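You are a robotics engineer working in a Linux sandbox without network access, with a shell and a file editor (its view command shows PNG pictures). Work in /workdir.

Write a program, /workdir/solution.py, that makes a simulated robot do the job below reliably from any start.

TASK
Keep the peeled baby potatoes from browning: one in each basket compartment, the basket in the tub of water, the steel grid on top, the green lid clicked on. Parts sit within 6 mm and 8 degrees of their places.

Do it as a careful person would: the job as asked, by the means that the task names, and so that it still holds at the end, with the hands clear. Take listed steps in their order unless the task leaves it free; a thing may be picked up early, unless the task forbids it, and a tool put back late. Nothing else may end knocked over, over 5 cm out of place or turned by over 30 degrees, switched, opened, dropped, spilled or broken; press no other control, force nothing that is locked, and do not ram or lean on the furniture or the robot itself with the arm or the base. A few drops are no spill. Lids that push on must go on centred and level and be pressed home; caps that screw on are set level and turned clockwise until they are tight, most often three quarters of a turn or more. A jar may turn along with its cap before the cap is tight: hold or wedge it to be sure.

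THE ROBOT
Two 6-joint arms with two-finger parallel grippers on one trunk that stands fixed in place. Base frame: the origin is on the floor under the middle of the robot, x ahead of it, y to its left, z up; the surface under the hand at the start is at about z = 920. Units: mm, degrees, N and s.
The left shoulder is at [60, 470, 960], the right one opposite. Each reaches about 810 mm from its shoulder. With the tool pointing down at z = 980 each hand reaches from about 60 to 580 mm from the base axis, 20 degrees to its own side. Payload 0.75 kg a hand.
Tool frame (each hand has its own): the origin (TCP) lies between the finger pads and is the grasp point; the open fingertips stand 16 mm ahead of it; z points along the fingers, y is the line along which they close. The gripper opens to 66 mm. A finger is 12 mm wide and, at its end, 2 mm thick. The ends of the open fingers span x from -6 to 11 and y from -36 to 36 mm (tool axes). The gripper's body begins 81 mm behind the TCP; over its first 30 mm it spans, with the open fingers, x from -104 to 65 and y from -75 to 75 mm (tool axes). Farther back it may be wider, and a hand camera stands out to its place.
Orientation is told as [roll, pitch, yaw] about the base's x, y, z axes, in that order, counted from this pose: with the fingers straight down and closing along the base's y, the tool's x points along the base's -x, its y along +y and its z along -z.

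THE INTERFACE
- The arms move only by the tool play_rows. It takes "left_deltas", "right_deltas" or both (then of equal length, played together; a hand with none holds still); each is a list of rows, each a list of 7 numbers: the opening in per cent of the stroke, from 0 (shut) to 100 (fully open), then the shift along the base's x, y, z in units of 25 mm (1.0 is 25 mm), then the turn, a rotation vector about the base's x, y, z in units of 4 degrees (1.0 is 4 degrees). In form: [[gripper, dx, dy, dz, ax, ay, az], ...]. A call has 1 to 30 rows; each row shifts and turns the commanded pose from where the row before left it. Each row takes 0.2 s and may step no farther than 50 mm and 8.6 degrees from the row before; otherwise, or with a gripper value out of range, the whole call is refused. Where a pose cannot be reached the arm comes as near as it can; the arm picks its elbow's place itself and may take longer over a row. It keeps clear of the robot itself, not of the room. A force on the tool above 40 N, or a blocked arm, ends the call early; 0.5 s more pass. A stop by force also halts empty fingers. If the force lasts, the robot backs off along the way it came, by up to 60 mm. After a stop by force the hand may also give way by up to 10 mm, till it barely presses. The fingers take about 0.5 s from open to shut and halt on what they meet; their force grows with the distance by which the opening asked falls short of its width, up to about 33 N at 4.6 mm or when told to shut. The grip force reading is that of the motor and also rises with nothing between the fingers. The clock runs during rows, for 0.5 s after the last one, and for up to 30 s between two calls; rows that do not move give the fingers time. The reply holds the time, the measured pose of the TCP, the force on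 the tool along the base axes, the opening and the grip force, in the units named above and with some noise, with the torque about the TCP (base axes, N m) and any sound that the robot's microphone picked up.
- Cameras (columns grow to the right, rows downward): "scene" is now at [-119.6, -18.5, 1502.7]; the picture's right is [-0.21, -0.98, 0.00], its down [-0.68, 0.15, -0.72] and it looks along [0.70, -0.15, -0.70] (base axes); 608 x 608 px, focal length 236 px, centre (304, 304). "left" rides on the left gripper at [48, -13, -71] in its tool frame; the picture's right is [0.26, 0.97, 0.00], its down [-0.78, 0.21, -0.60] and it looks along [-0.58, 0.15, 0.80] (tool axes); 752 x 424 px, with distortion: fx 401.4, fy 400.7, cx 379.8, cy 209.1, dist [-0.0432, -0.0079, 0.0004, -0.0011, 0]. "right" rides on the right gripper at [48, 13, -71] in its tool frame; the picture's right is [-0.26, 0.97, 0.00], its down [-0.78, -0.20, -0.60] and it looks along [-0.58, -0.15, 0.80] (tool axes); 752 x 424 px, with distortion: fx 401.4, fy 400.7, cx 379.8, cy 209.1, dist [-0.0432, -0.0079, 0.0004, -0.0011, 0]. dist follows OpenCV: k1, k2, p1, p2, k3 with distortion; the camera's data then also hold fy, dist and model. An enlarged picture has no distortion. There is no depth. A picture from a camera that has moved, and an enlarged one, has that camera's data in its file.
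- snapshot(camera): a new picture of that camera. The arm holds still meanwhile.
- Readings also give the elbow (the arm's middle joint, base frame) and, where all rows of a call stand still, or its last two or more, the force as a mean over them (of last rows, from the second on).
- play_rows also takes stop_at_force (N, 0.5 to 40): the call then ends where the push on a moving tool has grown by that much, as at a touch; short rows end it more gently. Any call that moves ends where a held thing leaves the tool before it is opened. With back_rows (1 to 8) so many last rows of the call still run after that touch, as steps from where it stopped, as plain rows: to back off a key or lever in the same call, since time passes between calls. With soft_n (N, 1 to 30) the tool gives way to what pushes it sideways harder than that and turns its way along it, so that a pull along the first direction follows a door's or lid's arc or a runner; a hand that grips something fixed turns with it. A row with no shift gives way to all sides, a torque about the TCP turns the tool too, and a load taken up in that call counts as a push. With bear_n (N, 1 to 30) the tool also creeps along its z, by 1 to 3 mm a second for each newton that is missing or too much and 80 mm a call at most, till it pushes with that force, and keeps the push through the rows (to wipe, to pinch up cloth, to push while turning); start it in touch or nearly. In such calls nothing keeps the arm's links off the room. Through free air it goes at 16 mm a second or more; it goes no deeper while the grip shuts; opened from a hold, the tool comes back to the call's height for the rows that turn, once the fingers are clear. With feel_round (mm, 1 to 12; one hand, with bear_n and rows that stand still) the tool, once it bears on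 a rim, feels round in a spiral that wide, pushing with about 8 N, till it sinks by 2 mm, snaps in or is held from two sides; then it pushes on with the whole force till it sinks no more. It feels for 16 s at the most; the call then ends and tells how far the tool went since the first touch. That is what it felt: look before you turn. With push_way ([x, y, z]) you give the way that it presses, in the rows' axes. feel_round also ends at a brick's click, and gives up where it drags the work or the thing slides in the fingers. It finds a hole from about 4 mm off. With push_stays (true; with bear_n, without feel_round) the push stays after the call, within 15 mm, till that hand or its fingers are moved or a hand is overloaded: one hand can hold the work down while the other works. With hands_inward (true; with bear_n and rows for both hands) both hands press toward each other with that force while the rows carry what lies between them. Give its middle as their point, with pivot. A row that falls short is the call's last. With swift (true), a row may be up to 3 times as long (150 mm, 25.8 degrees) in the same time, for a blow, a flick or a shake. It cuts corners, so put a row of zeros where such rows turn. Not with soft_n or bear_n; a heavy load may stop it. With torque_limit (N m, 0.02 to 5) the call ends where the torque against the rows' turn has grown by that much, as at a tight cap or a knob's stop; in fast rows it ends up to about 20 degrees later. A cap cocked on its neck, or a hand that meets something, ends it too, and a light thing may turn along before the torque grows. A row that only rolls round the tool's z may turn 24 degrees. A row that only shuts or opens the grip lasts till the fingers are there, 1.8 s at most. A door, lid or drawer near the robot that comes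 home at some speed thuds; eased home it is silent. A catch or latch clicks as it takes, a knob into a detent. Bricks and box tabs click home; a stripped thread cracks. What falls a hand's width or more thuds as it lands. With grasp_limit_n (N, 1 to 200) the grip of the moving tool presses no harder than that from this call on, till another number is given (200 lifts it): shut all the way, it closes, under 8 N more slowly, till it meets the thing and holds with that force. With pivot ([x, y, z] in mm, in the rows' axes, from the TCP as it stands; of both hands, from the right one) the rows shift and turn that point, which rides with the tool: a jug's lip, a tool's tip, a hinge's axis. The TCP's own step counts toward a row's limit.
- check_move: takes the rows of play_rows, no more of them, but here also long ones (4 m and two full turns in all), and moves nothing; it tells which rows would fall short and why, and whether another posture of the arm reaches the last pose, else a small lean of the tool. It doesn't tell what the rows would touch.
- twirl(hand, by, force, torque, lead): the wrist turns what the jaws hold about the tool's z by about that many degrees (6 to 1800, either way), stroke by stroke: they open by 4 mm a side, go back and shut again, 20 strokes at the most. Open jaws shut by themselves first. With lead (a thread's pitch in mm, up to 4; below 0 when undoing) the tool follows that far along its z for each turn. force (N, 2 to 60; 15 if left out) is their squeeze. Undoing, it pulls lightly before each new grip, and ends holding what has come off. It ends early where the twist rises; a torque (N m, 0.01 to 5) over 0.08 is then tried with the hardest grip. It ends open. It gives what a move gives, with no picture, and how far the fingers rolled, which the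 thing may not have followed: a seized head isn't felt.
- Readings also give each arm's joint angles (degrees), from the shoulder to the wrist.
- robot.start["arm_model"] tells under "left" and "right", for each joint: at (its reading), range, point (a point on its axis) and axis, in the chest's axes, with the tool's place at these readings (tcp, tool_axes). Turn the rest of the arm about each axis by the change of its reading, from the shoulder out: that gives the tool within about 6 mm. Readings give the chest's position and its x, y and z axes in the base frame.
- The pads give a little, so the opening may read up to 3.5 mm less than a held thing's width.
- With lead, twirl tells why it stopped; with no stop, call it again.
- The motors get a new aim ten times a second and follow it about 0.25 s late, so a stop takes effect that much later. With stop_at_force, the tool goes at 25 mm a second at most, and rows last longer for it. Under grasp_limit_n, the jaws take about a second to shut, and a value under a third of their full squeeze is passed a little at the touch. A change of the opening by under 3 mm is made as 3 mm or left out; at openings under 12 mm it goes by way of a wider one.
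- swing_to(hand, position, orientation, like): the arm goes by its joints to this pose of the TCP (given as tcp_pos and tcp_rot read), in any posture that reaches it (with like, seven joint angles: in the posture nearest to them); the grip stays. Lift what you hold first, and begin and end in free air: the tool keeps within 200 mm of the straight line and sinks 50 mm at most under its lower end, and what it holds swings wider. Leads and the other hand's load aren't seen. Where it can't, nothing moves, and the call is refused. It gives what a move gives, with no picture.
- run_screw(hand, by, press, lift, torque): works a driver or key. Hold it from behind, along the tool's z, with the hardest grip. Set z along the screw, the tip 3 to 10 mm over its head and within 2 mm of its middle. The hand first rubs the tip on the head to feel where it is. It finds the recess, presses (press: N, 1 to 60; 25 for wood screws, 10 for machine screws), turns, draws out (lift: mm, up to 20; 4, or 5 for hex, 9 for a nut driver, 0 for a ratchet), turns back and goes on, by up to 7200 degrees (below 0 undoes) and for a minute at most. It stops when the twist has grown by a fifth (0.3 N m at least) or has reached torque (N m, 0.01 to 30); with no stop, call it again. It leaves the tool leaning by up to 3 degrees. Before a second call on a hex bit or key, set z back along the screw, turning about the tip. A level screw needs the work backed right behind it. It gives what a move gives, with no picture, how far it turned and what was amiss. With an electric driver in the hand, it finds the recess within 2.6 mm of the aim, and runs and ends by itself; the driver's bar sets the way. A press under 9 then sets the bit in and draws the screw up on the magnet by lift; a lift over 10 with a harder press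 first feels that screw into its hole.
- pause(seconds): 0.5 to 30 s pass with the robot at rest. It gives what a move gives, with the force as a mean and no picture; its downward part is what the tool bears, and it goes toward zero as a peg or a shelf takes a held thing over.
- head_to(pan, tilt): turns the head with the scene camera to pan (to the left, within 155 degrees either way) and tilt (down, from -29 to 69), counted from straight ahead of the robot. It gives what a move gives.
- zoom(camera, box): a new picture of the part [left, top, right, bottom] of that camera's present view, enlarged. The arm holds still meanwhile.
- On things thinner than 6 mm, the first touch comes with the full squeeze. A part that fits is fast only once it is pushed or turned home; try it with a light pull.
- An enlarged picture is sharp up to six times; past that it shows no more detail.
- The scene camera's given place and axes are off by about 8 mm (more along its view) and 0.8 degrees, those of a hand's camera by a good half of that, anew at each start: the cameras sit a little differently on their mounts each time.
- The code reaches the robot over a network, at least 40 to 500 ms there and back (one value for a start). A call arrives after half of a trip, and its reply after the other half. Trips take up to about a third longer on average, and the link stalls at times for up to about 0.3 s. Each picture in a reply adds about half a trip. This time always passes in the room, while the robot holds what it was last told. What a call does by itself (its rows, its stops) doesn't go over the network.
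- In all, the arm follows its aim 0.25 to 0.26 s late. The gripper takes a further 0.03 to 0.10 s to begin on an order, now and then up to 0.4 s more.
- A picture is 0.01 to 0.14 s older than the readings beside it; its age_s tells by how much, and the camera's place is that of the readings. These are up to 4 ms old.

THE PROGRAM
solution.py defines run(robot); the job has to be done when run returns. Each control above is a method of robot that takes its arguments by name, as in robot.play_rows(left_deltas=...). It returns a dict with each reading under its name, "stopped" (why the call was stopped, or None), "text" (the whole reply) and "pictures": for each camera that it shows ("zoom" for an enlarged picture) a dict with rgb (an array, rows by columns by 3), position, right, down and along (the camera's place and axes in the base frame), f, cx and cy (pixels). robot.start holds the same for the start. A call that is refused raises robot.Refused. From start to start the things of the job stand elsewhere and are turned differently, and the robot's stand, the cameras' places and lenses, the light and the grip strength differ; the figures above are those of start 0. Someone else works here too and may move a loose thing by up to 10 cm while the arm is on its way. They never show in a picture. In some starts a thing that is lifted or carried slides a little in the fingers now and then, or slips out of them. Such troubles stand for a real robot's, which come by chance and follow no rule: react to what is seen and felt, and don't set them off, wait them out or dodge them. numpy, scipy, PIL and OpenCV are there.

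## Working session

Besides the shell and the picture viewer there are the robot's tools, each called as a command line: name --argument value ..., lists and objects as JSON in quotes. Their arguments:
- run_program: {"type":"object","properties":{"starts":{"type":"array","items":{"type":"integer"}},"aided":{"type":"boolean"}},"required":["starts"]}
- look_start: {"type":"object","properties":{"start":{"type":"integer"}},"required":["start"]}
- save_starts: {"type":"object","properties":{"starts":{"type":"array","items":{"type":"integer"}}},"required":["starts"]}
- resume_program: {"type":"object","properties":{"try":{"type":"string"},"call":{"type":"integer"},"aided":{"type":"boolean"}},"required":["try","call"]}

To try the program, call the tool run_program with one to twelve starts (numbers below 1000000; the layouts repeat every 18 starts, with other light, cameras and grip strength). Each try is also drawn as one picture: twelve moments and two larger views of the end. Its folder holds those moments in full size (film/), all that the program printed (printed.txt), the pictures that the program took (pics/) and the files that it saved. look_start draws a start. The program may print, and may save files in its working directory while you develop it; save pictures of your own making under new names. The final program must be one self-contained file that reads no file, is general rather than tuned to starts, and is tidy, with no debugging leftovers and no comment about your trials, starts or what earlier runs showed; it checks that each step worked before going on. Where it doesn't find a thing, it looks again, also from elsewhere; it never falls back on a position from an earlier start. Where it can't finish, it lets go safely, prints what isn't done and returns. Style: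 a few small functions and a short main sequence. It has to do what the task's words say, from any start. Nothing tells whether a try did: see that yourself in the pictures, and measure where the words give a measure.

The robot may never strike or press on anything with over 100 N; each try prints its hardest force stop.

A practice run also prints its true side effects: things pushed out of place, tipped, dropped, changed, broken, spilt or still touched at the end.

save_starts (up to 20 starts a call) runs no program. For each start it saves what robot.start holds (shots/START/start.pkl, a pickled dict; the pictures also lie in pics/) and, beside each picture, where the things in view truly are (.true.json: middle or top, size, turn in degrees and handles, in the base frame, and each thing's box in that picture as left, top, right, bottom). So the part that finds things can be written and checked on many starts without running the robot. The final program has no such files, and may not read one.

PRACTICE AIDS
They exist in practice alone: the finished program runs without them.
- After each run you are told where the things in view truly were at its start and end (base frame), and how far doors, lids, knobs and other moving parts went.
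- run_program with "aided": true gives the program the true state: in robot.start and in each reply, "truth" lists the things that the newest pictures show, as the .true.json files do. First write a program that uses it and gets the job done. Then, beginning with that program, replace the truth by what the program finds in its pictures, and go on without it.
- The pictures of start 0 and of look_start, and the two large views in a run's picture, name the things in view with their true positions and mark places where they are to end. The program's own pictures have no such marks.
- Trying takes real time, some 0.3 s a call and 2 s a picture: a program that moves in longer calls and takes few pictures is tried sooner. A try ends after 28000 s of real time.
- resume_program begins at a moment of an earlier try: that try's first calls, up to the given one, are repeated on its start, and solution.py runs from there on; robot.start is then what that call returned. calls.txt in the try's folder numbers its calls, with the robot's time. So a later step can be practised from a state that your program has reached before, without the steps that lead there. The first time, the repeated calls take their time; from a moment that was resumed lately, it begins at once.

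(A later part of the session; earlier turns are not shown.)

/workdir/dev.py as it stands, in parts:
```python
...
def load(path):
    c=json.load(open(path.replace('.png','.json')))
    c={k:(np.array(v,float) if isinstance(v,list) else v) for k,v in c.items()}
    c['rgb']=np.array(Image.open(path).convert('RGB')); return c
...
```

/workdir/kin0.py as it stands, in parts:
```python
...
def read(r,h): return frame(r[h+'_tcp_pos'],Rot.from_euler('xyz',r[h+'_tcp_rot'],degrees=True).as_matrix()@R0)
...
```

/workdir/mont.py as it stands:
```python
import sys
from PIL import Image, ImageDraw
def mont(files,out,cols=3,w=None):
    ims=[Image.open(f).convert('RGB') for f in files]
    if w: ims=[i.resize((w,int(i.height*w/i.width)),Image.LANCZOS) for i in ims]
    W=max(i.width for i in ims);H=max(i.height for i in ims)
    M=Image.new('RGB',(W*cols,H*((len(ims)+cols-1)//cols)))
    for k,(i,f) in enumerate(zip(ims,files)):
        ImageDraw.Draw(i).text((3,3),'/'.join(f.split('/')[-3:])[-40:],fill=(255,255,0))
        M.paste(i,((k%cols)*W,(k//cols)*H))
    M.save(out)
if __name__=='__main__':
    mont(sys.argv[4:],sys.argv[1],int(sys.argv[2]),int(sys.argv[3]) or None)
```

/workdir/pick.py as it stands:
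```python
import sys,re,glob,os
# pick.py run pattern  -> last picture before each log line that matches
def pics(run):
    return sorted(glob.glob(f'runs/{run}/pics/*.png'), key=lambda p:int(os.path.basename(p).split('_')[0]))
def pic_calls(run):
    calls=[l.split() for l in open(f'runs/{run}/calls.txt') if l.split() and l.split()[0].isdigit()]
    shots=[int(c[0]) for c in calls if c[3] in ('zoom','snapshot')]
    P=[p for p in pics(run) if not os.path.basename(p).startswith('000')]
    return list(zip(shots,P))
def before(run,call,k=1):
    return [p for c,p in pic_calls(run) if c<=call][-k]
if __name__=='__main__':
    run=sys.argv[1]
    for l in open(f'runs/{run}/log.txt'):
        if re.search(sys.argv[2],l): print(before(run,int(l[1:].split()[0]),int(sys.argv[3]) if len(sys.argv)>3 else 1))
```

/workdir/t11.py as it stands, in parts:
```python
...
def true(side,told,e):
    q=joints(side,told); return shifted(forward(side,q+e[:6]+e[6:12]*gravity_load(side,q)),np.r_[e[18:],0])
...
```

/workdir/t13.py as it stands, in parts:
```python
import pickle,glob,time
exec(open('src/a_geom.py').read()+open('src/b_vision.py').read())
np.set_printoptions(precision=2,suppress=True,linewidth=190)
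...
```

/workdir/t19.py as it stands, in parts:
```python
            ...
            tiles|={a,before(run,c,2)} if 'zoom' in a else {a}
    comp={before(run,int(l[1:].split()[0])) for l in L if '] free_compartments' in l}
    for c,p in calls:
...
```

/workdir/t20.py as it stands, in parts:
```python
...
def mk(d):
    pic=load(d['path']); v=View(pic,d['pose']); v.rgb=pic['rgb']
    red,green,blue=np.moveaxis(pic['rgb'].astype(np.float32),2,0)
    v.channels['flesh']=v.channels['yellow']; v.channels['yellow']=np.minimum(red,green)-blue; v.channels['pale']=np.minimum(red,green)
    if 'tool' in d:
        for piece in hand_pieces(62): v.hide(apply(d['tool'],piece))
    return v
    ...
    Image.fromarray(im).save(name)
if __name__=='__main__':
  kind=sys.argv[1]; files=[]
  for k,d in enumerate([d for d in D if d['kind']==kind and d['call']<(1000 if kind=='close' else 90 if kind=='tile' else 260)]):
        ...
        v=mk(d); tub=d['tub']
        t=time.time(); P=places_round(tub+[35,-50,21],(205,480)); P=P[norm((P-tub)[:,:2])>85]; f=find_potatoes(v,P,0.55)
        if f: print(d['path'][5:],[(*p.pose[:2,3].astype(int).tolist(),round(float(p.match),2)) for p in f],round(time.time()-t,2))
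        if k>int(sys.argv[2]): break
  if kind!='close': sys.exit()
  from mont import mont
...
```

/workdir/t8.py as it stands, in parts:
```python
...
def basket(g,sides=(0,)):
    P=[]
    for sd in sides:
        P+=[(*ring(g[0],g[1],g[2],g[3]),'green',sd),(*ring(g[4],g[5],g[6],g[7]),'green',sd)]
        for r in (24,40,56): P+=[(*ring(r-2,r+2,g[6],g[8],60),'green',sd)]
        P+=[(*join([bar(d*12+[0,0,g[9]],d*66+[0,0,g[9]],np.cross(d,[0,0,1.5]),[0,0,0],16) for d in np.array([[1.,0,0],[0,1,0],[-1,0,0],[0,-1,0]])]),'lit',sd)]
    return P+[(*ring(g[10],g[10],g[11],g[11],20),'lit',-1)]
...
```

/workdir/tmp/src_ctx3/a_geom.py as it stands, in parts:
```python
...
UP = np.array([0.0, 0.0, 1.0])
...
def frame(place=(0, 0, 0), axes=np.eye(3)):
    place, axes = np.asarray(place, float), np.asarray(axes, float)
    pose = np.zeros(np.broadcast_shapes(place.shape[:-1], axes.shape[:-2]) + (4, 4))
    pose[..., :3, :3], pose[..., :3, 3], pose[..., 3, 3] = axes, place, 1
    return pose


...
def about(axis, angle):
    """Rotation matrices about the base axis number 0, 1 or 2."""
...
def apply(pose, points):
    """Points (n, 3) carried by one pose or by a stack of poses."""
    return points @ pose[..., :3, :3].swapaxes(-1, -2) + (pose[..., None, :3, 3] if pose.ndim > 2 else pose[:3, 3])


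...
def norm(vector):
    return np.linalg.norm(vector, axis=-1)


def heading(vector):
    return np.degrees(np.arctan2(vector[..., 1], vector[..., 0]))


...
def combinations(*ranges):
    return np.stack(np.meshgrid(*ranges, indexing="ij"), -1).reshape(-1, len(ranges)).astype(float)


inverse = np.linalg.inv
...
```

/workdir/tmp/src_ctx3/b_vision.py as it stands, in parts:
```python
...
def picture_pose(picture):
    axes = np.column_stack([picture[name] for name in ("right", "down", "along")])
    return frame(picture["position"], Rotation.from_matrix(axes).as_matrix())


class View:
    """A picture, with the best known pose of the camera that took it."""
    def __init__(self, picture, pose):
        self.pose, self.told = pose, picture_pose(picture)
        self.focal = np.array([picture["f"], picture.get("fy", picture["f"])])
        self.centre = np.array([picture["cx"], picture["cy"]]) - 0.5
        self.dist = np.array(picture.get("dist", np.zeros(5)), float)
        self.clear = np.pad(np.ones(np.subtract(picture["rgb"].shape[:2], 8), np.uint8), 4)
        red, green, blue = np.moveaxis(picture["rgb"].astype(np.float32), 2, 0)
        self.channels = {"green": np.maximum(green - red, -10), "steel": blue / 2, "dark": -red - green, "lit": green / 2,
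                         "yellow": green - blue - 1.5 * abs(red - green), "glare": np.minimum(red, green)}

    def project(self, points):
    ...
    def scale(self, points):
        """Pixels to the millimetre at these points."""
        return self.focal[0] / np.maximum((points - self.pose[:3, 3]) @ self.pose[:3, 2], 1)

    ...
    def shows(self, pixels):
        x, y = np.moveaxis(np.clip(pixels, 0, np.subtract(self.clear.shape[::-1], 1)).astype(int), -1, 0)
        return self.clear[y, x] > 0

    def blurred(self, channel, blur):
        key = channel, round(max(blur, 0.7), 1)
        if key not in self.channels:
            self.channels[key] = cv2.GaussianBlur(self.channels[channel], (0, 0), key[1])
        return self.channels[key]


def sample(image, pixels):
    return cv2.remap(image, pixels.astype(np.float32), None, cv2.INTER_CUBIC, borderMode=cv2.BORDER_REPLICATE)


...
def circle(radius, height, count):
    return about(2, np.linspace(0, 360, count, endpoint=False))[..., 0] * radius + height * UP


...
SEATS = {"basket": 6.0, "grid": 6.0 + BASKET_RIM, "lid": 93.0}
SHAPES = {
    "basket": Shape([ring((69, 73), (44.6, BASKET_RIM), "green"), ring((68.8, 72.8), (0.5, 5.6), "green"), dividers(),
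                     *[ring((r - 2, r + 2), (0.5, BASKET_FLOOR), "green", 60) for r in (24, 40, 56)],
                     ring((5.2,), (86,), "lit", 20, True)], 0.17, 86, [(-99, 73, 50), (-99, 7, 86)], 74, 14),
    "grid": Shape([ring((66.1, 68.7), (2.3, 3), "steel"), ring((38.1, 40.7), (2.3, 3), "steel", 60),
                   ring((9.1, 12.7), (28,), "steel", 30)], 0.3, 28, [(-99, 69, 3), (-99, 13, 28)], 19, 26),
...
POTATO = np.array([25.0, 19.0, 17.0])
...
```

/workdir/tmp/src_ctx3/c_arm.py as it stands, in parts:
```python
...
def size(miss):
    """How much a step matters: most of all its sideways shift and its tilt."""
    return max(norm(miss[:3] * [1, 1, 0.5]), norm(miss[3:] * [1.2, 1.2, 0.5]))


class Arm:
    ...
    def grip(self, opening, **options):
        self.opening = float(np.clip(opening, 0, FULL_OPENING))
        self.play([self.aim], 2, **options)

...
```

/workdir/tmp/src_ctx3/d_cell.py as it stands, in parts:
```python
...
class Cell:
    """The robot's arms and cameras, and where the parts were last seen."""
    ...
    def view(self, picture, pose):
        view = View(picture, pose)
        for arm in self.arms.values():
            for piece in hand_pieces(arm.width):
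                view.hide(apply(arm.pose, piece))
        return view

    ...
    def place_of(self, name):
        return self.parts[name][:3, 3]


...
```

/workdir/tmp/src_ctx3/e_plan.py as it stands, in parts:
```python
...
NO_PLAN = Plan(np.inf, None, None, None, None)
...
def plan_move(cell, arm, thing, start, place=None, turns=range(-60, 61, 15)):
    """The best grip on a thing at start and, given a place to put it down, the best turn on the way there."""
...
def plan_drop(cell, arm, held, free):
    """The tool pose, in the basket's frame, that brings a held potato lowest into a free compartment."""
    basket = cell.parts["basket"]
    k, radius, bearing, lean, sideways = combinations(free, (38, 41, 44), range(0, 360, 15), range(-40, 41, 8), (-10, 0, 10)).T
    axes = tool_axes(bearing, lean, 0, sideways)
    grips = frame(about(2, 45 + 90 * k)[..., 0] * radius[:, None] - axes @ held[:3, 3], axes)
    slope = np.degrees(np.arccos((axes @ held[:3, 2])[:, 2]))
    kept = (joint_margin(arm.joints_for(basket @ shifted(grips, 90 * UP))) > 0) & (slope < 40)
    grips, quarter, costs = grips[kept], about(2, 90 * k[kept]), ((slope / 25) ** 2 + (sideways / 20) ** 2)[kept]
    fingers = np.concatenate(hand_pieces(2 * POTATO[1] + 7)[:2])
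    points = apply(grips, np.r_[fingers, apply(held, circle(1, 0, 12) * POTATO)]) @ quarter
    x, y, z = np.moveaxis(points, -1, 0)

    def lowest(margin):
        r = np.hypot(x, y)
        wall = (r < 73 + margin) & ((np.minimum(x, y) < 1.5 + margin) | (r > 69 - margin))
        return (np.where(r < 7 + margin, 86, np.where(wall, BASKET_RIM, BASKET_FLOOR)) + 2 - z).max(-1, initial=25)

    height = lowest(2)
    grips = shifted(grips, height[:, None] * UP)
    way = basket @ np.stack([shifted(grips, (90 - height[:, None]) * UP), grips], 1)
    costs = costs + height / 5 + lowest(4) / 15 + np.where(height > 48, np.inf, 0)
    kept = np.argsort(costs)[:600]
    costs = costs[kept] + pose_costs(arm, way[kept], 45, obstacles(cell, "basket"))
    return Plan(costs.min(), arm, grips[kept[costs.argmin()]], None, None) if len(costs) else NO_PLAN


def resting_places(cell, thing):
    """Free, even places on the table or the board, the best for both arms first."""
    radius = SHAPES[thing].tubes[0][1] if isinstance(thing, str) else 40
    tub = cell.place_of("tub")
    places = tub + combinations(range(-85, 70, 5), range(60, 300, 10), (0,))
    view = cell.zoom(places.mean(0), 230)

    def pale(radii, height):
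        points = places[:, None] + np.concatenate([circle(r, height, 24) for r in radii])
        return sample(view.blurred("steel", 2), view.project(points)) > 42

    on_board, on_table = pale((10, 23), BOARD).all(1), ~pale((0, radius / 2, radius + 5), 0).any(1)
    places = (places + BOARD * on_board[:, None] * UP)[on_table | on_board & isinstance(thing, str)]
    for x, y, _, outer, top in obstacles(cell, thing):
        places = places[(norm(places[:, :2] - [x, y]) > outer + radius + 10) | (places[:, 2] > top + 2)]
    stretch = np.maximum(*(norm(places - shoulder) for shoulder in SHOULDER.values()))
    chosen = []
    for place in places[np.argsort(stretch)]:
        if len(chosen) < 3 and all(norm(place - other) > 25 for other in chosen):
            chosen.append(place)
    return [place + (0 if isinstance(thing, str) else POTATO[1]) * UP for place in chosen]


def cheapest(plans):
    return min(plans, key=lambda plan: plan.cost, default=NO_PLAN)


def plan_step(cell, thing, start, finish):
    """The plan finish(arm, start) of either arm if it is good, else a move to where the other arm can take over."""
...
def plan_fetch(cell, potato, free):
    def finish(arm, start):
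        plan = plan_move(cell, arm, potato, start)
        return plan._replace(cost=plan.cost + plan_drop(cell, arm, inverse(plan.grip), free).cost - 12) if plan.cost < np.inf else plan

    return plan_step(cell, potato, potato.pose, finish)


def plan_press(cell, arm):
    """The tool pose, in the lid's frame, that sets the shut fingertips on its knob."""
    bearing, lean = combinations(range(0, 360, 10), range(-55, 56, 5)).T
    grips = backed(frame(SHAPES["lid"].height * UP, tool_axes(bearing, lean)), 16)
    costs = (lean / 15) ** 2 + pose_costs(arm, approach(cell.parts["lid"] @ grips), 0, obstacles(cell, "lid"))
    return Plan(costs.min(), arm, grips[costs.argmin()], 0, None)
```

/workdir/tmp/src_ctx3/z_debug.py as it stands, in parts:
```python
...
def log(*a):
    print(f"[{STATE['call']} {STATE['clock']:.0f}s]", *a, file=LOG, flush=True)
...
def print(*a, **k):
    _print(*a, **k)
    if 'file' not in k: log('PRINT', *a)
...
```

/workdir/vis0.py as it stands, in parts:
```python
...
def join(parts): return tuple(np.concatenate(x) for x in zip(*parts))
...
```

View /workdir/tmp/m.png

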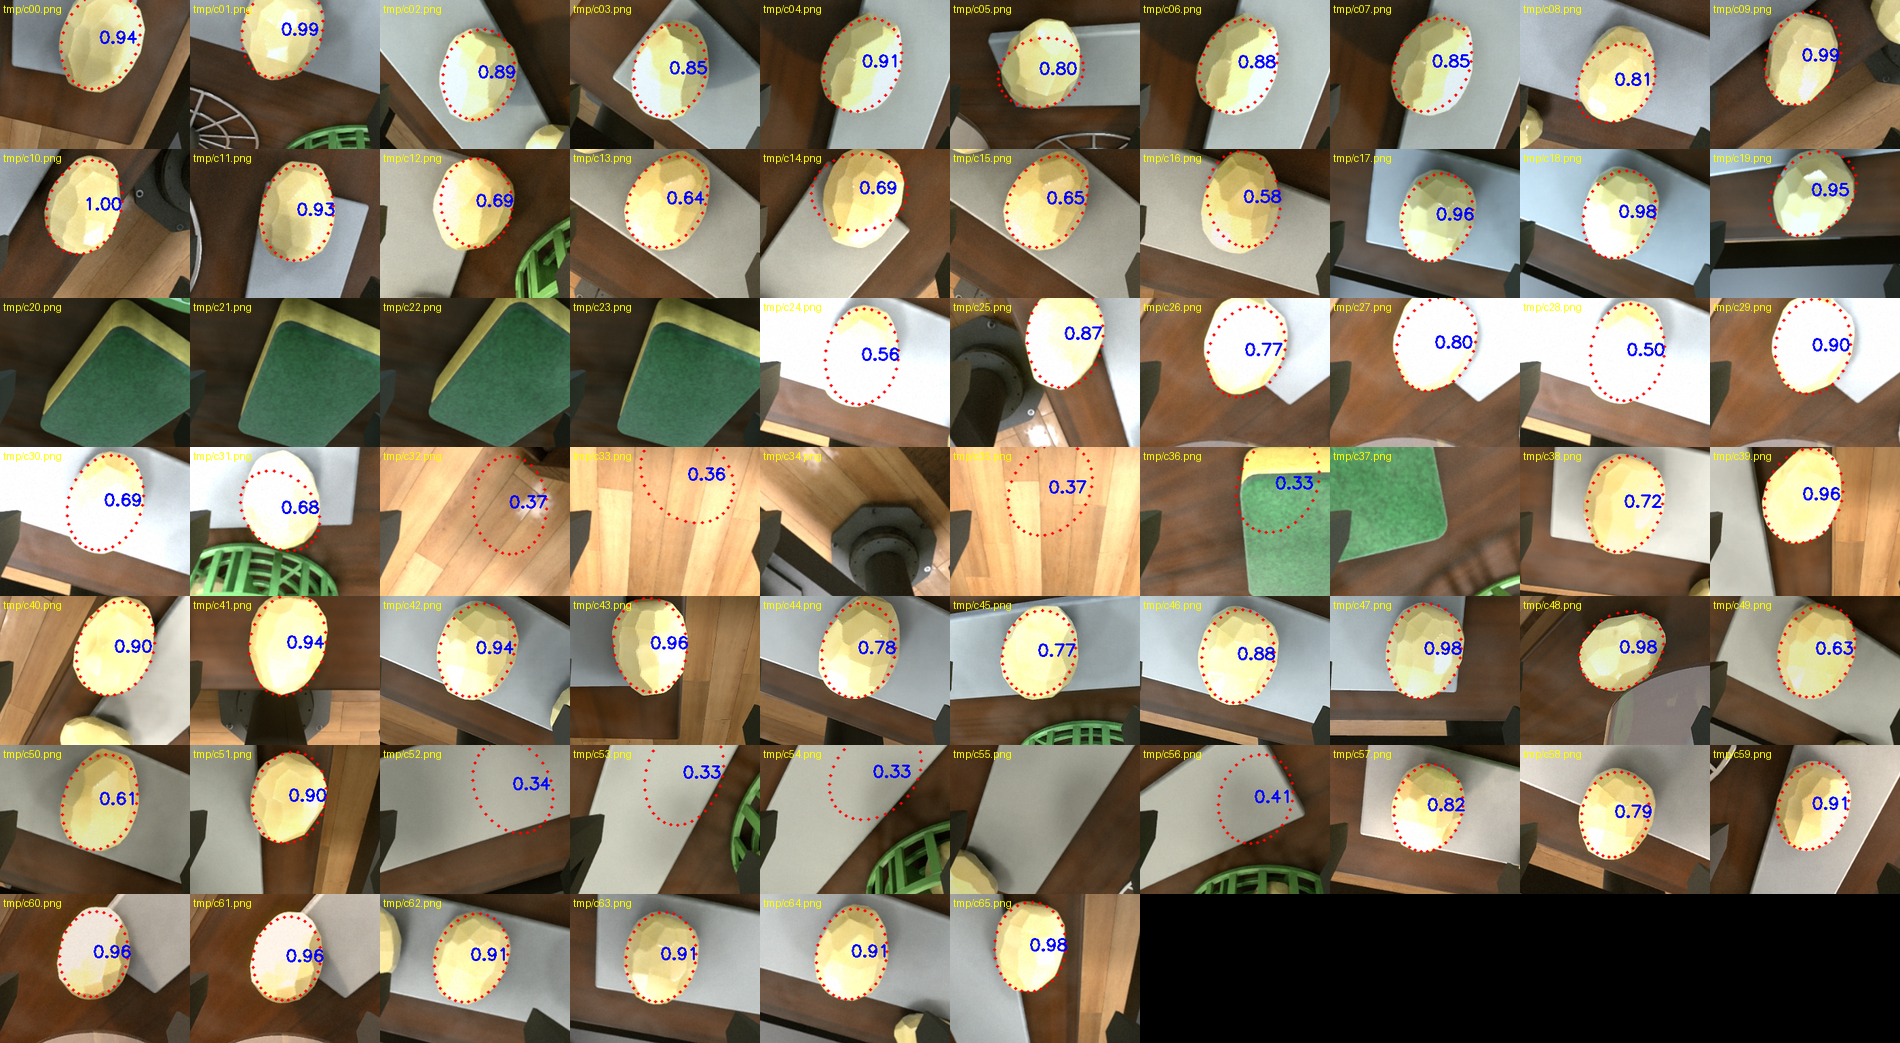

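```bash
cd /workdir; cat > tmp/newpot.py <<'E'
Potato = namedtuple("Potato", "pose eye match")


def potato_outlines(view, poses, size):
    """Points round the outline of a potato at each pose, shrunk or enlarged by size."""
    body = poses[:, :3, :3] * POTATO
    eye = np.linalg.solve(body, (view.pose[:3, 3] - poses[:, :3, 3])[..., None])[..., 0]
    across = np.cross(eye, [1, 0.1, 0])
    axes = np.stack([across, np.cross(eye, across), eye], 1)
    return poses[:, None, :3, 3] + size * circle(1, 0, 32) @ (axes / norm(axes)[..., None]) @ body.swapaxes(1, 2)


def potato_match(view, poses, contrast):
    """The share of each outline along which the inside is paler or yellower than the outside by this contrast."""
    inner, outer = (view.project(potato_outlines(view, poses, size)) for size in (0.88, 1.14))
    pale, yellow = (view.blurred(name, 0.7 * view.scale(poses[0, :3, 3])) for name in ("pale", "yellow"))
    rise = np.maximum(sample(pale, inner) - sample(pale, outer), 1.5 * (sample(yellow, inner) - sample(yellow, outer)))
    seen = view.shows(outer)
    return (np.tanh(rise.clip(0) / contrast) * seen).sum(1) / np.maximum(seen.sum(1), 27)


def potato_coloured(view, places):
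    """Whether the picture round each place is pale all over and yellow in parts."""
    spots = view.project(places[:, None] + np.r_[circle(7, 0, 6), circle(14, 0, 12)])
    pale, yellow = (sample(view.blurred(name, 1), spots) for name in ("pale", "yellow"))
    return ((pale > 100).mean(1) > 0.9) & ((yellow > 15).mean(1) > 0.1)


def fit_potato(view, place):
    pose = frame(place)
    for step, turns in ((2.5, range(0, 180, 20)), (0.8, range(-12, 13, 4))):
        steps = combinations(range(-3, 4), range(-3, 4), (0,), turns)
        poses = frame(pose[:3, 3] + step * steps[:, :3], about(2, steps[:, 3]) @ pose[:3, :3])
        pose = poses[potato_match(view, poses, 80).argmax()]
    return Potato(pose, view.pose[:3, 3], potato_match(view, pose[None], 30)[0])


def find_potatoes(view, places, least_match):
    """The lying potatoes that the view shows at these places, the clearest first."""
    found = []
    places = places[view.shows(view.project(places))]
    places = places[potato_coloured(view, places)] if len(places) else places
    if len(places):
        scores = np.max([potato_match(view, frame(places, about(2, turn)), 30) for turn in range(0, 180, 30)], 0)
        while scores.max() > least_match - 0.15:
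            found.append(fit_potato(view, places[scores.argmax()]))
            scores[norm(places - places[scores.argmax()]) < 32] = 0
    return [potato for potato in found if potato.match > least_match]
E
python3 - <<'E'
s=open('/workdir/t20.py').read()
s=s.replace("f=find_potatoes(v,P,0.55)","f=find_potatoes(v,P,0.7)")
s=s.replace("        if f: print(d['path'][5:],[(*p.pose[:2,3].astype(int).tolist(),round(float(p.match),2)) for p in f],round(time.time()-t,2))\n","""        for p in f:
            key=next((q for q in ALL.setdefault(d['run'],{}) if norm(np.array(q)-p.pose[:2,3])<20),tuple(p.pose[:2,3].astype(int).tolist()))
            ALL[d['run']].setdefault(key,[]).append(p.match)
""").replace("files=[]","files=[]; ALL={}").replace("  if kind!='close': sys.exit()","""  for r in ALL: print(r[4:],' '.join(f'{k[0]},{k[1]}:{max(v):.2f}' for k,v in sorted(ALL[r].items(),key=lambda kv:-max(kv[1]))))
  if kind!='close': sys.exit()""")
open('/workdir/t20.py','w').write(s)
E
python3 t20.py close >/dev/null; python3 t20.py tile 500; python3 t20.py search 500
```

```text
start1 275,-279:1.00 293,153:1.00 324,-7:1.00 424,148:0.91
start11 380,-1:1.00 351,160:1.00 364,73:1.00 332,-90:1.00 484,151:0.95
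start12 435,36:1.00 359,193:1.00 422,137:1.00 369,259:1.00 526,276:0.90 641,-176:0.72
start14 440,371:1.00 423,87:1.00 434,255:1.00 416,198:1.00 528,298:0.91
start17 279,152:1.00 322,261:1.00 317,335:1.00 441,349:0.82 551,-452:0.70 581,-116:0.70
start2 376,147:1.00 378,297:0.99 321,231:0.99 352,51:0.99 595,-164:0.71
start3 366,317:1.00 339,57:0.99 299,233:0.98 306,118:0.97 487,249:0.95 608,-489:0.72
start4 539,-187:1.00 420,173:1.00 420,248:1.00 369,325:1.00 526,313:0.91 649,-126:0.72
start5 328,28:1.00 368,249:1.00 363,141:1.00 354,356:1.00 473,343:0.91 607,-404:0.71
start6 337,139:1.00 269,63:1.00 322,-4:1.00 298,-99:1.00 414,126:0.93
start7 386,123:1.00 351,209:1.00 372,297:1.00 349,39:0.99 462,244:0.94 653,-572:0.76 599,-161:0.72 601,281:0.72 609,-495:0.71 346,304:0.71
start8 278,130:1.00 323,202:1.00 326,292:1.00 319,352:1.00 488,291:0.75 550,-108:0.72 556,-438:0.71
start1 278,-281:1.00 524,-236:1.00 419,86:0.99 424,148:0.96 623,-343:0.75 565,-314:0.75 587,-646:0.74 630,-657:0.71
start17 508,-48:1.00 437,297:0.98 506,290:0.97 440,353:0.96 557,-131:0.76 230,99:0.73 231,-46:0.71
start2 476,227:1.00 465,281:1.00 349,49:1.00 525,288:1.00 610,-180:0.78 380,300:0.76 612,-201:0.74 679,-520:0.74 632,-518:0.73 680,-197:0.71
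start4 541,-188:1.00 522,365:0.99 518,306:0.99 579,302:0.88 660,-136:0.73
start6 295,-92:1.00 481,133:0.98 413,130:0.98 415,67:0.94 336,-106:0.83 607,-656:0.73 337,162:0.71
```

View /workdir/tmp/m.png

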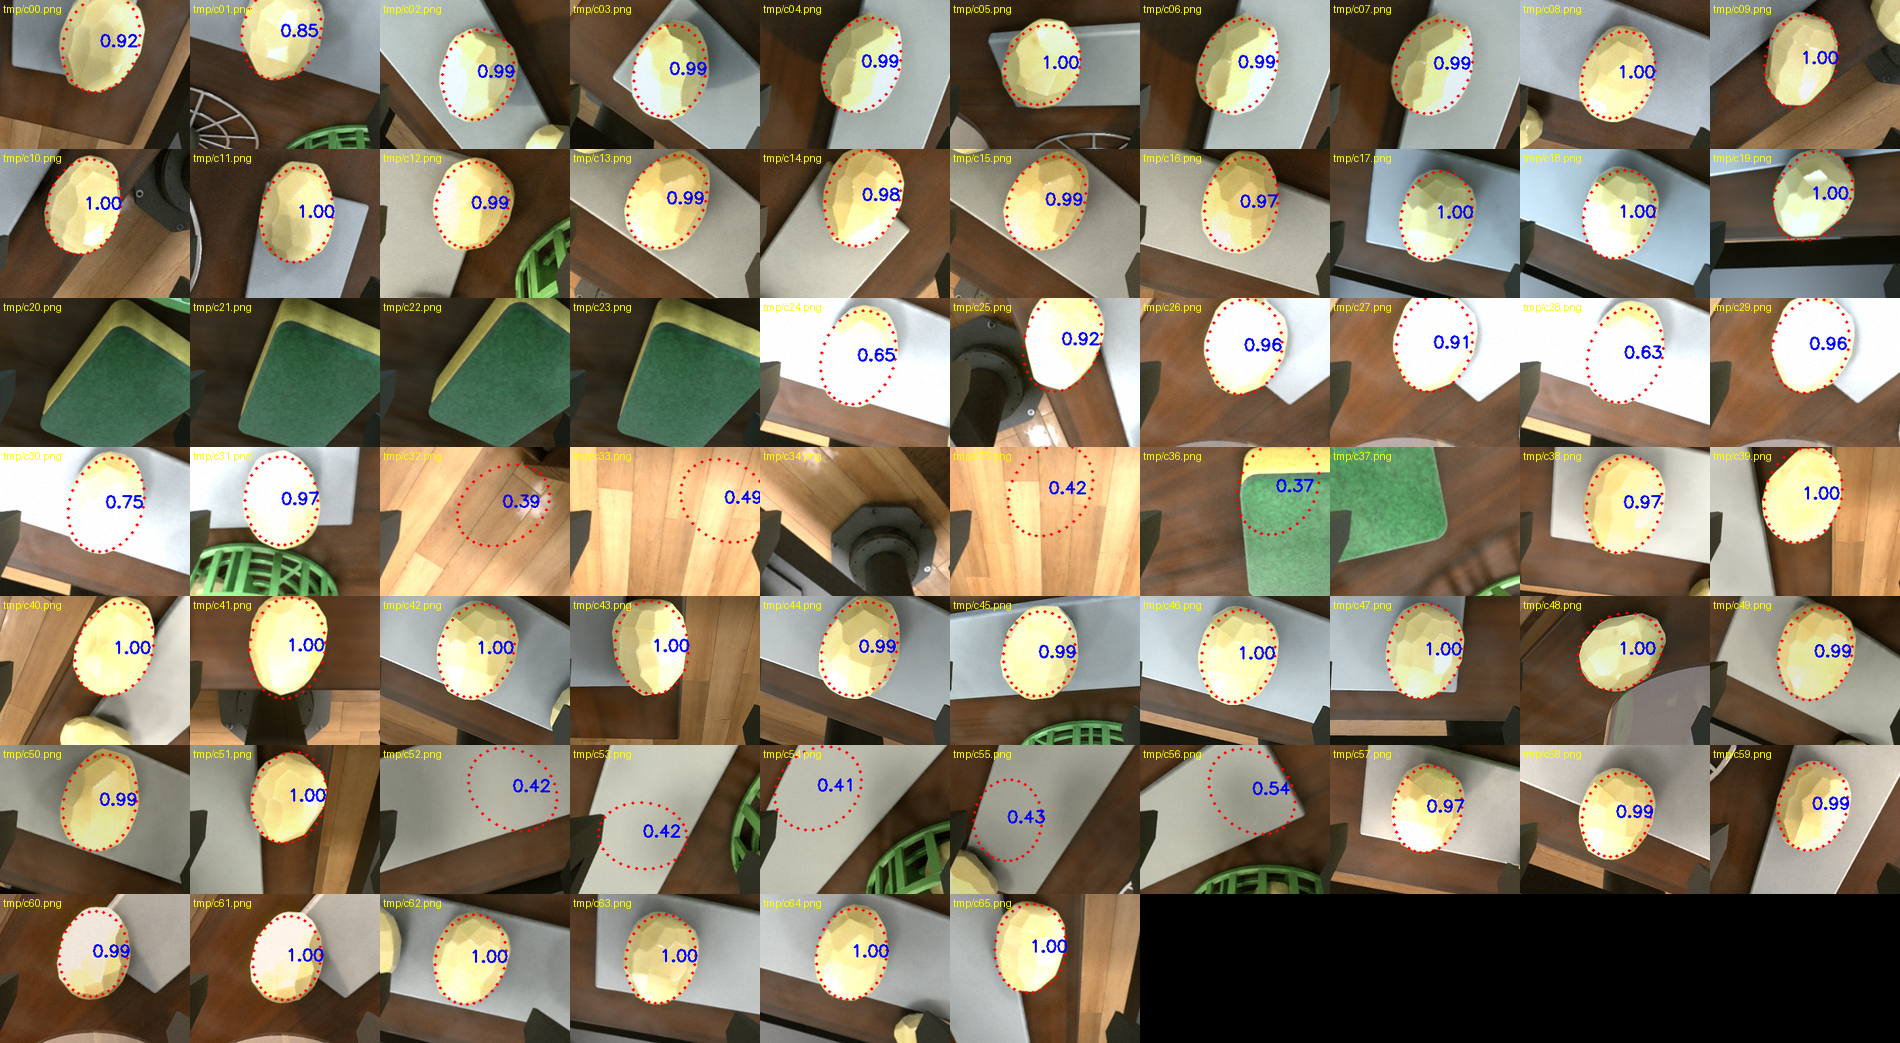

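```bash
cd /workdir; cat > t21.py <<'E'
exec(open('t20.py').read().split("if __name__")[0])
import re
from pick import before
res=[]
for run in sorted({d['run'] for d in D}):
    L=open(f'runs/{run}/log.txt').read().splitlines(); seen=set()
    for i,l in enumerate(L):
        if '] free_compartments' in l:
            free=tuple(eval(re.search(r'\[[0-9, ]*\]',l[l.index('free_'):]).group(0)))
            m=re.search(r'\[([-0-9. ]*)\] tilt \S+ yaw (\S+)',L[i-1][L[i-1].index('moved'):]); basket=frame(np.array(m.group(1).split(),float),about(2,float(m.group(2))))
            if (free,round(basket[2,3]/5)) in seen: continue
            seen.add((free,round(basket[2,3]/5)))
            p=before(run,int(l[1:].split()[0])); d=[d for d in D if d['path']==p][0]; v=mk(d)
            spots = combinations(range(6, 62, 2), range(6, 62, 2), (32,)); spots = spots[norm(spots[:, :2]) < 64]
            px=v.project(np.stack([apply(basket @ frame(axes=about(2, 90 * k)), spots) for k in range(4)]))
            sh=((sample(v.blurred('pale',1),px)>130)&(sample(v.blurred('green',1),px)<18)&(sample(v.blurred('yellow',1),px)>15)).mean(1)
            sh2=((sample(v.blurred('pale',1),px)>130)&(sample(v.blurred('green',1),px)<18)).mean(1)
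            res+=[(k in free,sh[k],sh2[k],run,p) for k in range(4)]
for col in (1,2):
  print('free max',sorted([(round(r[col],2),r[3]) for r in res if r[0]])[-4:])
  print('full min',sorted([(round(r[col],2),r[3]) for r in res if not r[0]])[:4])
fs=[r[4] for r in res if not r[0]]
from mont import mont
mont([[r[4] for r in res if r[3]==run][-1] for run in sorted({r[3] for r in res})],'tmp/m.png',6,300)
E
python3 t21.py
```

```text
free max [(np.float64(0.0), '009_start8'), (np.float64(0.0), '009_start8'), (np.float64(0.02), '009_start4'), (np.float64(0.02), '009_start4')]
full min [(np.float64(0.15), '009_start5'), (np.float64(0.15), '009_start5'), (np.float64(0.18), '009_start7'), (np.float64(0.19), '009_start3')]
free max [(np.float64(0.0), '009_start8'), (np.float64(0.0), '009_start8'), (np.float64(0.02), '009_start4'), (np.float64(0.02), '009_start4')]
full min [(np.float64(0.15), '009_start5'), (np.float64(0.15), '009_start5'), (np.float64(0.18), '009_start7'), (np.float64(0.19), '009_start3')]
```

View /workdir/tmp/m.png

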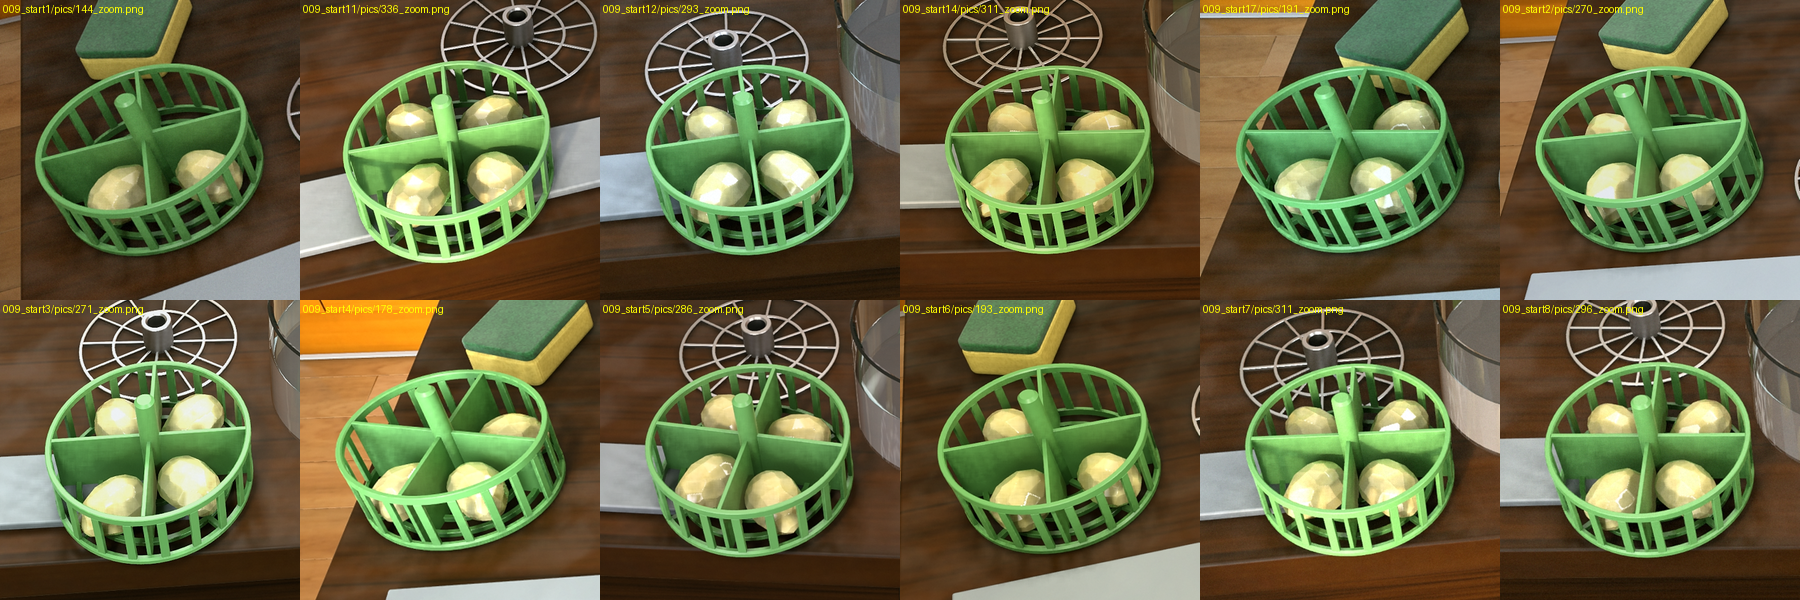

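```bash
cd /workdir; python3 - <<'E'
s=open('src/b_vision.py').read()
i=s.index('Potato = namedtuple')
s=s[:i]+open('tmp/newpot.py').read()+'''

def crossing(place, potatoes):
    """The point near a place at which the lines of sight to one potato meet."""
    weight, total = np.eye(3) / 8, place / 8
    for potato in potatoes:
        sight_line = potato.pose[:3, 3] - potato.eye
        across = np.eye(3) - np.outer(sight_line, sight_line) / (sight_line @ sight_line)
        weight, total = weight + across, total + across @ potato.pose[:3, 3]
    return np.linalg.solve(weight, total)
'''
s=s.replace('''{"green": np.maximum(green - red, -10), "steel": blue / 2, "dark": -red - green, "lit": green / 2,
                         "yellow": green - blue - 1.5 * abs(red - green), "glare": np.minimum(red, green)}''','''{"green": np.maximum(green - red, -10), "steel": blue / 2, "dark": -red - green, "lit": green / 2,
                         "pale": np.minimum(red, green), "yellow": np.minimum(red, green) - blue}''')
open('src/b_vision.py','w').write(s)
E
grep -n "yellow" src/*.py | cut -c1-170
python3 - <<'E'
import json,glob
for k in range(18):
    T={}
    for cam in ('scene','left','right'):
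        for t in json.load(open(f'/workdir/shots/{k}/pics/000_{cam}.true.json'))['things']:
            if 'size' in t: T[(t['name'].split()[-1],tuple(int(x) for x in t['centre']))]=t['yaw']
    print(k,' '.join(f"{n[:3]}{c[:2]}"+(f"z{c[2]-920}y{y:.0f}" if n in('potato','board') else '') for (n,c),y in sorted(T.items()) if n not in('jug','sponge')).replace(', ',','))
E
```

```text
src/b_vision.py:21:                         "pale": np.minimum(red, green), "yellow": np.minimum(red, green) - blue}
src/b_vision.py:227:    """The share of each outline along which the inside is paler or yellower than the outside by this contrast."""
src/b_vision.py:229:    pale, yellow = (view.blurred(name, 0.7 * view.scale(poses[0, :3, 3])) for name in ("pale", "yellow"))
src/b_vision.py:230:    rise = np.maximum(sample(pale, inner) - sample(pale, outer), 1.5 * (sample(yellow, inner) - sample(yellow, outer)))
src/b_vision.py:236:    """Whether the picture round each place is pale all over and yellow in parts."""
src/b_vision.py:238:    pale, yellow = (sample(view.blurred(name, 1), spots) for name in ("pale", "yellow"))
src/b_vision.py:239:    return ((pale > 100).mean(1) > 0.9) & ((yellow > 15).mean(1) > 0.1)
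0 bas(471,162) boa(319,58)z4y-88 gri(464,-13) lid(442,-502) pot(277,-45)z20y-156 pot(316,170)z25y-4 pot(321,20)z25y-178 pot(337,79)z25y-173 tub(395,-190)
1 bas(455,115) gri(478,-50) lid(407,-460) pot(278,-283)z16y-90 pot(296,148)z25y-96 pot(326,-13)z25y-175 tub(395,-240)
2 bas(496,252) boa(372,180)z4y-90 gri(490,87) lid(465,-354) pot(321,228)z16y50 pot(347,45)z25y113 pot(372,142)z25y180 pot(372,292)z25y-6 tub(445,-90)
3 bas(523,265) boa(371,195)z4y-92 gri(512,89) lid(449,-315) pot(315,227)z16y64 pot(320,113)z17y-80 pot(344,48)z25y-4 pot(375,307)z25y-8 tub(445,-90)
4 bas(557,339) boa(414,212)z4y-89 gri(563,140) lid(512,-370) pot(368,330)z19y-90 pot(413,250)z25y8 pot(416,174)z25y-179 pot(541,-183)z16y-39 tub(495,-40)
5 bas(507,364) boa(361,268)z4y-91 gri(513,181) lid(431,-234) pot(332,27)z16y-88 pot(349,353)z25y-29 pot(358,140)z25y-19 pot(362,247)z25y0 tub(445,10)
6 bas(454,96) boa(322,30)z4y-90 gri(483,-71) lid(384,-469) pot(275,61)z17y-109 pot(297,-101)z25y-43 pot(322,-8)z25y180 pot(333,134)z25y14 tub(395,-240)
7 bas(494,264) boa(372,180)z4y-90 gri(500,89) lid(472,-310) pot(347,36)z25y-68 pot(349,205)z25y4 pot(372,292)z25y-6 pot(384,118)z25y-91 tub(445,-90)
8 bas(455,315) boa(322,228)z4y-88 gri(480,137) lid(421,-309) pot(281,122)z19y-105 pot(318,340)z25y-4 pot(323,190)z25y-178 pot(325,281)z25y-13 tub(395,-40)
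9 bas(497,265) boa(372,180)z4y-90 gri(496,82) lid(462,-385) pot(323,133)z18y-27 pot(332,291)z21y-14 pot(347,202)z25y-146 pot(366,50)z25y-53 tub(445,-90)
10 bas(505,265) boa(372,180)z4y-90 gri(521,104) lid(474,-375) pot(327,120)z18y-116 pot(372,292)z25y-6 pot(390,41)z25y-111 pot(390,214)z25y7 tub(445,-90)
11 bas(520,127) boa(358,33)z4y-89 gri(505,-58) lid(421,-482) pot(335,-85)z25y-28 pot(354,164)z25y-156 pot(365,77)z25y42 pot(382,2)z25y78 tub(445,-240)
12 bas(562,258) boa(426,181)z4y-91 gri(550,85) lid(531,-403) pot(369,201)z16y104 pot(377,270)z19y-54 pot(426,143)z25y179 pot(437,43)z25y91 tub(495,-90)
13 bas(503,267) boa(359,198)z4y-89 gri(510,97) lid(460,-424) pot(357,310)z25y-5 pot(358,236)z25y8 pot(360,88)z25y-11 pot(360,160)z25y-179 tub(445,-90)
14 bas(567,322) boa(422,230)z4y-90 gri(585,154) lid(461,-268) pot(422,192)z25y180 pot(428,85)z25y-72 pot(440,249)z25y-176 pot(445,364)z25y82 tub(495,-40)
15 bas(455,215) boa(322,130)z4y-90 gri(455,42) lid(395,-396) pot(277,82)z20y-138 pot(321,168)z25y7 pot(343,264)z25y0 pot(345,-12)z25y-107 tub(395,-140)
16 bas(514,272) boa(372,180)z4y-94 gri(499,91) lid(464,-370) pot(346,81)z25y-83 pot(370,142)z25y176 pot(374,202)z25y-18 pot(380,292)z25y-10 tub(445,-90)
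17 bas(471,319) boa(324,220)z4y-85 gri(477,154) lid(421,-284) pot(282,151)z18y-35 pot(314,331)z25y-1 pot(320,257)z25y12 pot(690,-581)z62y-71 tub(395,-40)
```

```bash
cd /workdir; cat > t22.py <<'E'
# offline planner test on all layouts
exec(''.join(open(f'src/{n}.py').read() for n in ('a_geom','b_vision','c_arm','d_cell','e_plan','f_job')))
import pickle,time,json,sys
np.set_printoptions(precision=0,suppress=True,linewidth=200)
class R: start=pickle.load(open('shots/0/start.pkl','rb'))
def layout(k):
    T={}
    for cam in ('scene','left','right'):
        for t in json.load(open(f'shots/{k}/pics/000_{cam}.true.json'))['things']:
            if 'size' in t and t['centre'][0]<650: T[(t['name'].split()[-1],tuple(t['centre']))]=t['yaw']
    if k==1: T[('potato',(529,-241,936))]=30; T[('board',(322,30,924))]=-90
    if k==17: T[('potato',(515,-47,936))]=float(sys.argv[2]) if len(sys.argv)>2 else 60
    return T
def make(T):
    cell=Cell(R)
    cell.parts={n:frame([c[0],c[1],920],about(2,(y+45)%90-45)) for (n,c),y in T.items() if n in SHAPES}
    cell.potatoes=[Potato(frame([c[0],c[1],941],about(2,y)),None,1) for (n,c),y in T.items() if n=='potato']
    (c,y),=[(c,y) for (n,c),y in T.items() if n=='board']
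    pic=dict(rgb=np.full((900,900,3),40,np.uint8),position=[400,0,1920],right=[0,-1,0],down=[-1,0,0],along=[0,0,-1],f=1000,cx=450,cy=450)
    v=View(pic,picture_pose(pic))
    cv2.fillConvexPoly(pic['rgb'],v.project(apply(frame([c[0],c[1],928],about(2,y)),np.array([[150,31,0],[150,-31,0],[-150,-31,0],[-150,31,0.]]))).round().astype(np.int32),(180,180,180))
    v=View(pic,picture_pose(pic)); cell.zoom=lambda *a:v
    return cell
def lean(T): return np.degrees(np.arccos(-T[2,2]))
def sim(T,parts=True):
    cell=make(T); free=[0,1,2,3]; out=[]
    for _ in range(9):
        if not free: break
        best=(NO_PLAN,None)
        for p in sorted(cell.potatoes,key=lambda p:norm(p.pose[:3,3]-cell.place_of('basket'))):
            best=min(best,(plan_fetch(cell,p,free),p),key=lambda x:x[0].cost)
            if best[0].cost<5: break
        plan,p=best
        if p is None: out.append(f'FAIL {[q.pose[:2,3] for q in cell.potatoes]} free {free}'); break
        cell.potatoes=[q for q in cell.potatoes if q is not p]
        if plan.end is None:
            d=plan_drop(cell,plan.arm,inverse(plan.grip),free); at=(d.grip@inverse(plan.grip))[:3,3]
            free.remove(int(heading(at)%360//90)); out.append(f'{plan.arm.side[0]}{plan.cost:.0f}')
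        else:
            cell.potatoes.append(Potato(plan.end,None,1)); out.append(f'{plan.arm.side[0]}{plan.cost:.0f}>{plan.end[:3,3]}')
    cell.potatoes=[]
    for name in ('basket','grid','lid') if parts else ():
        seat=cell.place_of('tub')+SEATS[name]*UP; out.append('|')
        for _ in range(3):
            plan=plan_step(cell,name,cell.parts[name],lambda arm,start:plan_move(cell,arm,name,start,seat))
            if plan.cost==np.inf: out.append('FAIL '+name); cell.parts[name]=frame(seat); break
            cell.parts[name]=plan.end; done=norm(plan.end[:3,3]-seat)<1
            out.append(f'{plan.arm.side[0]}{plan.cost:.0f}/L{lean(plan.grip):.0f}'+('' if done else f'>{plan.end[:3,3]}'))
            if done: break
    if parts:
        plan=cheapest(plan_press(cell,a) for a in cell.arms.values()); out.append(f'| press {plan.arm.side[0]} L{lean(plan.grip):.0f}')
    return out
if __name__=='__main__':
  for k in eval(sys.argv[1]):
    t=time.time(); print(k,*sim(layout(k)),f'{time.time()-t:.0f}s',flush=True)
E
python3 - <<'E'
s=open('/workdir/src/e_plan.py').read()
s=s.replace('''slope = np.degrees(np.arccos((axes @ held[:3, 2])[:, 2]))''','''slope = np.degrees(np.arccos((axes @ held[:3, 2])[:, 2].clip(-1, 1)))''')
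s=s.replace('''[on_table | on_board & isinstance(thing, str)]''','''[on_table | on_board]''')
open('/workdir/src/e_plan.py','w').write(s)
E
python3 t22.py 'range(18)'
```

```text
0 l0 l1 l1 l2 | l4/L10>[315.   0. 928.] r0/L15 | r5/L25 | r0/L0 | press r L5 8s
1 l0 l1 r5>[315.   0. 947.] l1 r7>[315. -30. 947.] l3 | r3/L50 | r4/L15 | r0/L0 | press r L0 20s
2 l0 l0 l1 l1 | l6/L15>[365.  60. 928.] r2/L40 | l6/L45 | r0/L15 | press r L20 6s
3 l-0 l-0 l1 l1 | l6/L5>[360.  70. 928.] r2/L35 | l6/L45 | r0/L15 | press r L20 6s
4 l0 l0 l1 r13>[410.  90. 947.] l1 | l8/L15>[410. 110. 928.] r4/L55 | l5/L45 | r1/L30 | press r L30 8s
5 l0 l0 l1 l6 | l9/L0>[360. 160. 928.] r5/L55 | l5/L25 | r1/L30 | press l L25 5s
6 l0 l2 l2 r6>[315. -30. 947.] l2 | r2/L45 | r4/L15 | r0/L0 | press r L0 11s
7 l0 l0 l1 l1 | l6/L15>[365.  60. 928.] r2/L40 | l6/L45 | r0/L15 | press r L20 6s
8 l2 l0 l1 l1 | l6/L0>[320. 110. 928.] r2/L45 | l5/L30 | r0/L15 | press r L20 6s
9 l0 l-0 l1 l1 | l6/L15>[365.  60. 928.] r2/L40 | l6/L45 | r0/L15 | press r L20 6s
10 l0 l0 l1 l2 | l6/L15>[365.  60. 928.] r2/L40 | l6/L45 | r0/L15 | press r L20 6s
11 l0 l2 l3 l6>[360.  30. 947.] l2 | l4/L20>[360.   0. 928.] r0/L15 | r5/L25 | r0/L0 | press r L5 12s
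12 l0 l-0 l1 l2 | l6/L20>[415.  60. 928.] r2/L45 | l8/L55 | r1/L25 | press r L25 4s
13 l0 l0 l1 l1 | l6/L0>[360.  70. 928.] r2/L35 | l6/L45 | r0/L15 | press r L20 6s
14 l0 l1 l1 l1 | l8/L15>[415. 110. 928.] r4/L55 | l5/L45 | r1/L30 | press r L30 5s
15 l0 l0 l1 l2 | l5/L20>[315.  10. 928.] r1/L25 | r6/L45 | r0/L0 | press r L5 7s
16 l-0 l1 l1 l1 | l6/L15>[360.  60. 928.] r2/L35 | l6/L45 | r0/L15 | press r L20 5s
17 l0 l0 l1 FAIL [array([515., -47.])] free [3] | l6/L0>[325. 110. 928.] r2/L45 | l5/L30 | r0/L15 | press r L20 6s
```

```bash
cd /workdir; grep -h "loose_potatoes" runs/009_start17/log.txt | grep -o "\[5[01][0-9.]* *-[345][0-9.]* *9[0-9.]*\] [-0-9]* [0-9.]*" | head -8;  grep -h "loose_potatoes" runs/009_start1/log.txt | grep -o "\[52[0-9.]* *-2[0-9.]* *9[0-9.]*\] [-0-9]* [0-9.]*" | head -4; python3 mont.py tmp/m.png 2 752 runs/009_start17/pics/195_right.png runs/009_start17/pics/219_left.png runs/009_start1/pics/149_right.png runs/009_start4/pics/184_right.png; for y in 0 30 60 90 120 150; do python3 t22.py '[17]' $y | cut -d'|' -f1; done
```

```text
[510.8 -46.1 941.1] 114 1.00
[510.7 -45.9 941.1] 114 1.00
[510.4 -39.5 941.1] 117 1.00
[509.9 -46.2 941.1] -63 1.00
[510.8 -45.8 941.1] 113 1.00
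[510.  -46.2 941.1] -63 1.00
[510.6 -46.  941.2] 114 1.00
[510.3 -39.1 941.1] -62 1.00
17 l0 l0 l1 FAIL [array([515., -47.])] free [3] 
17 l0 l0 l1 FAIL [array([515., -47.])] free [3] 
17 l0 l0 l1 FAIL [array([515., -47.])] free [3] 
17 l0 l0 l1 FAIL [array([515., -47.])] free [3] 
17 l0 l0 l1 FAIL [array([515., -47.])] free [3] 
17 l0 l0 l1 FAIL [array([515., -47.])] free [3] 
```

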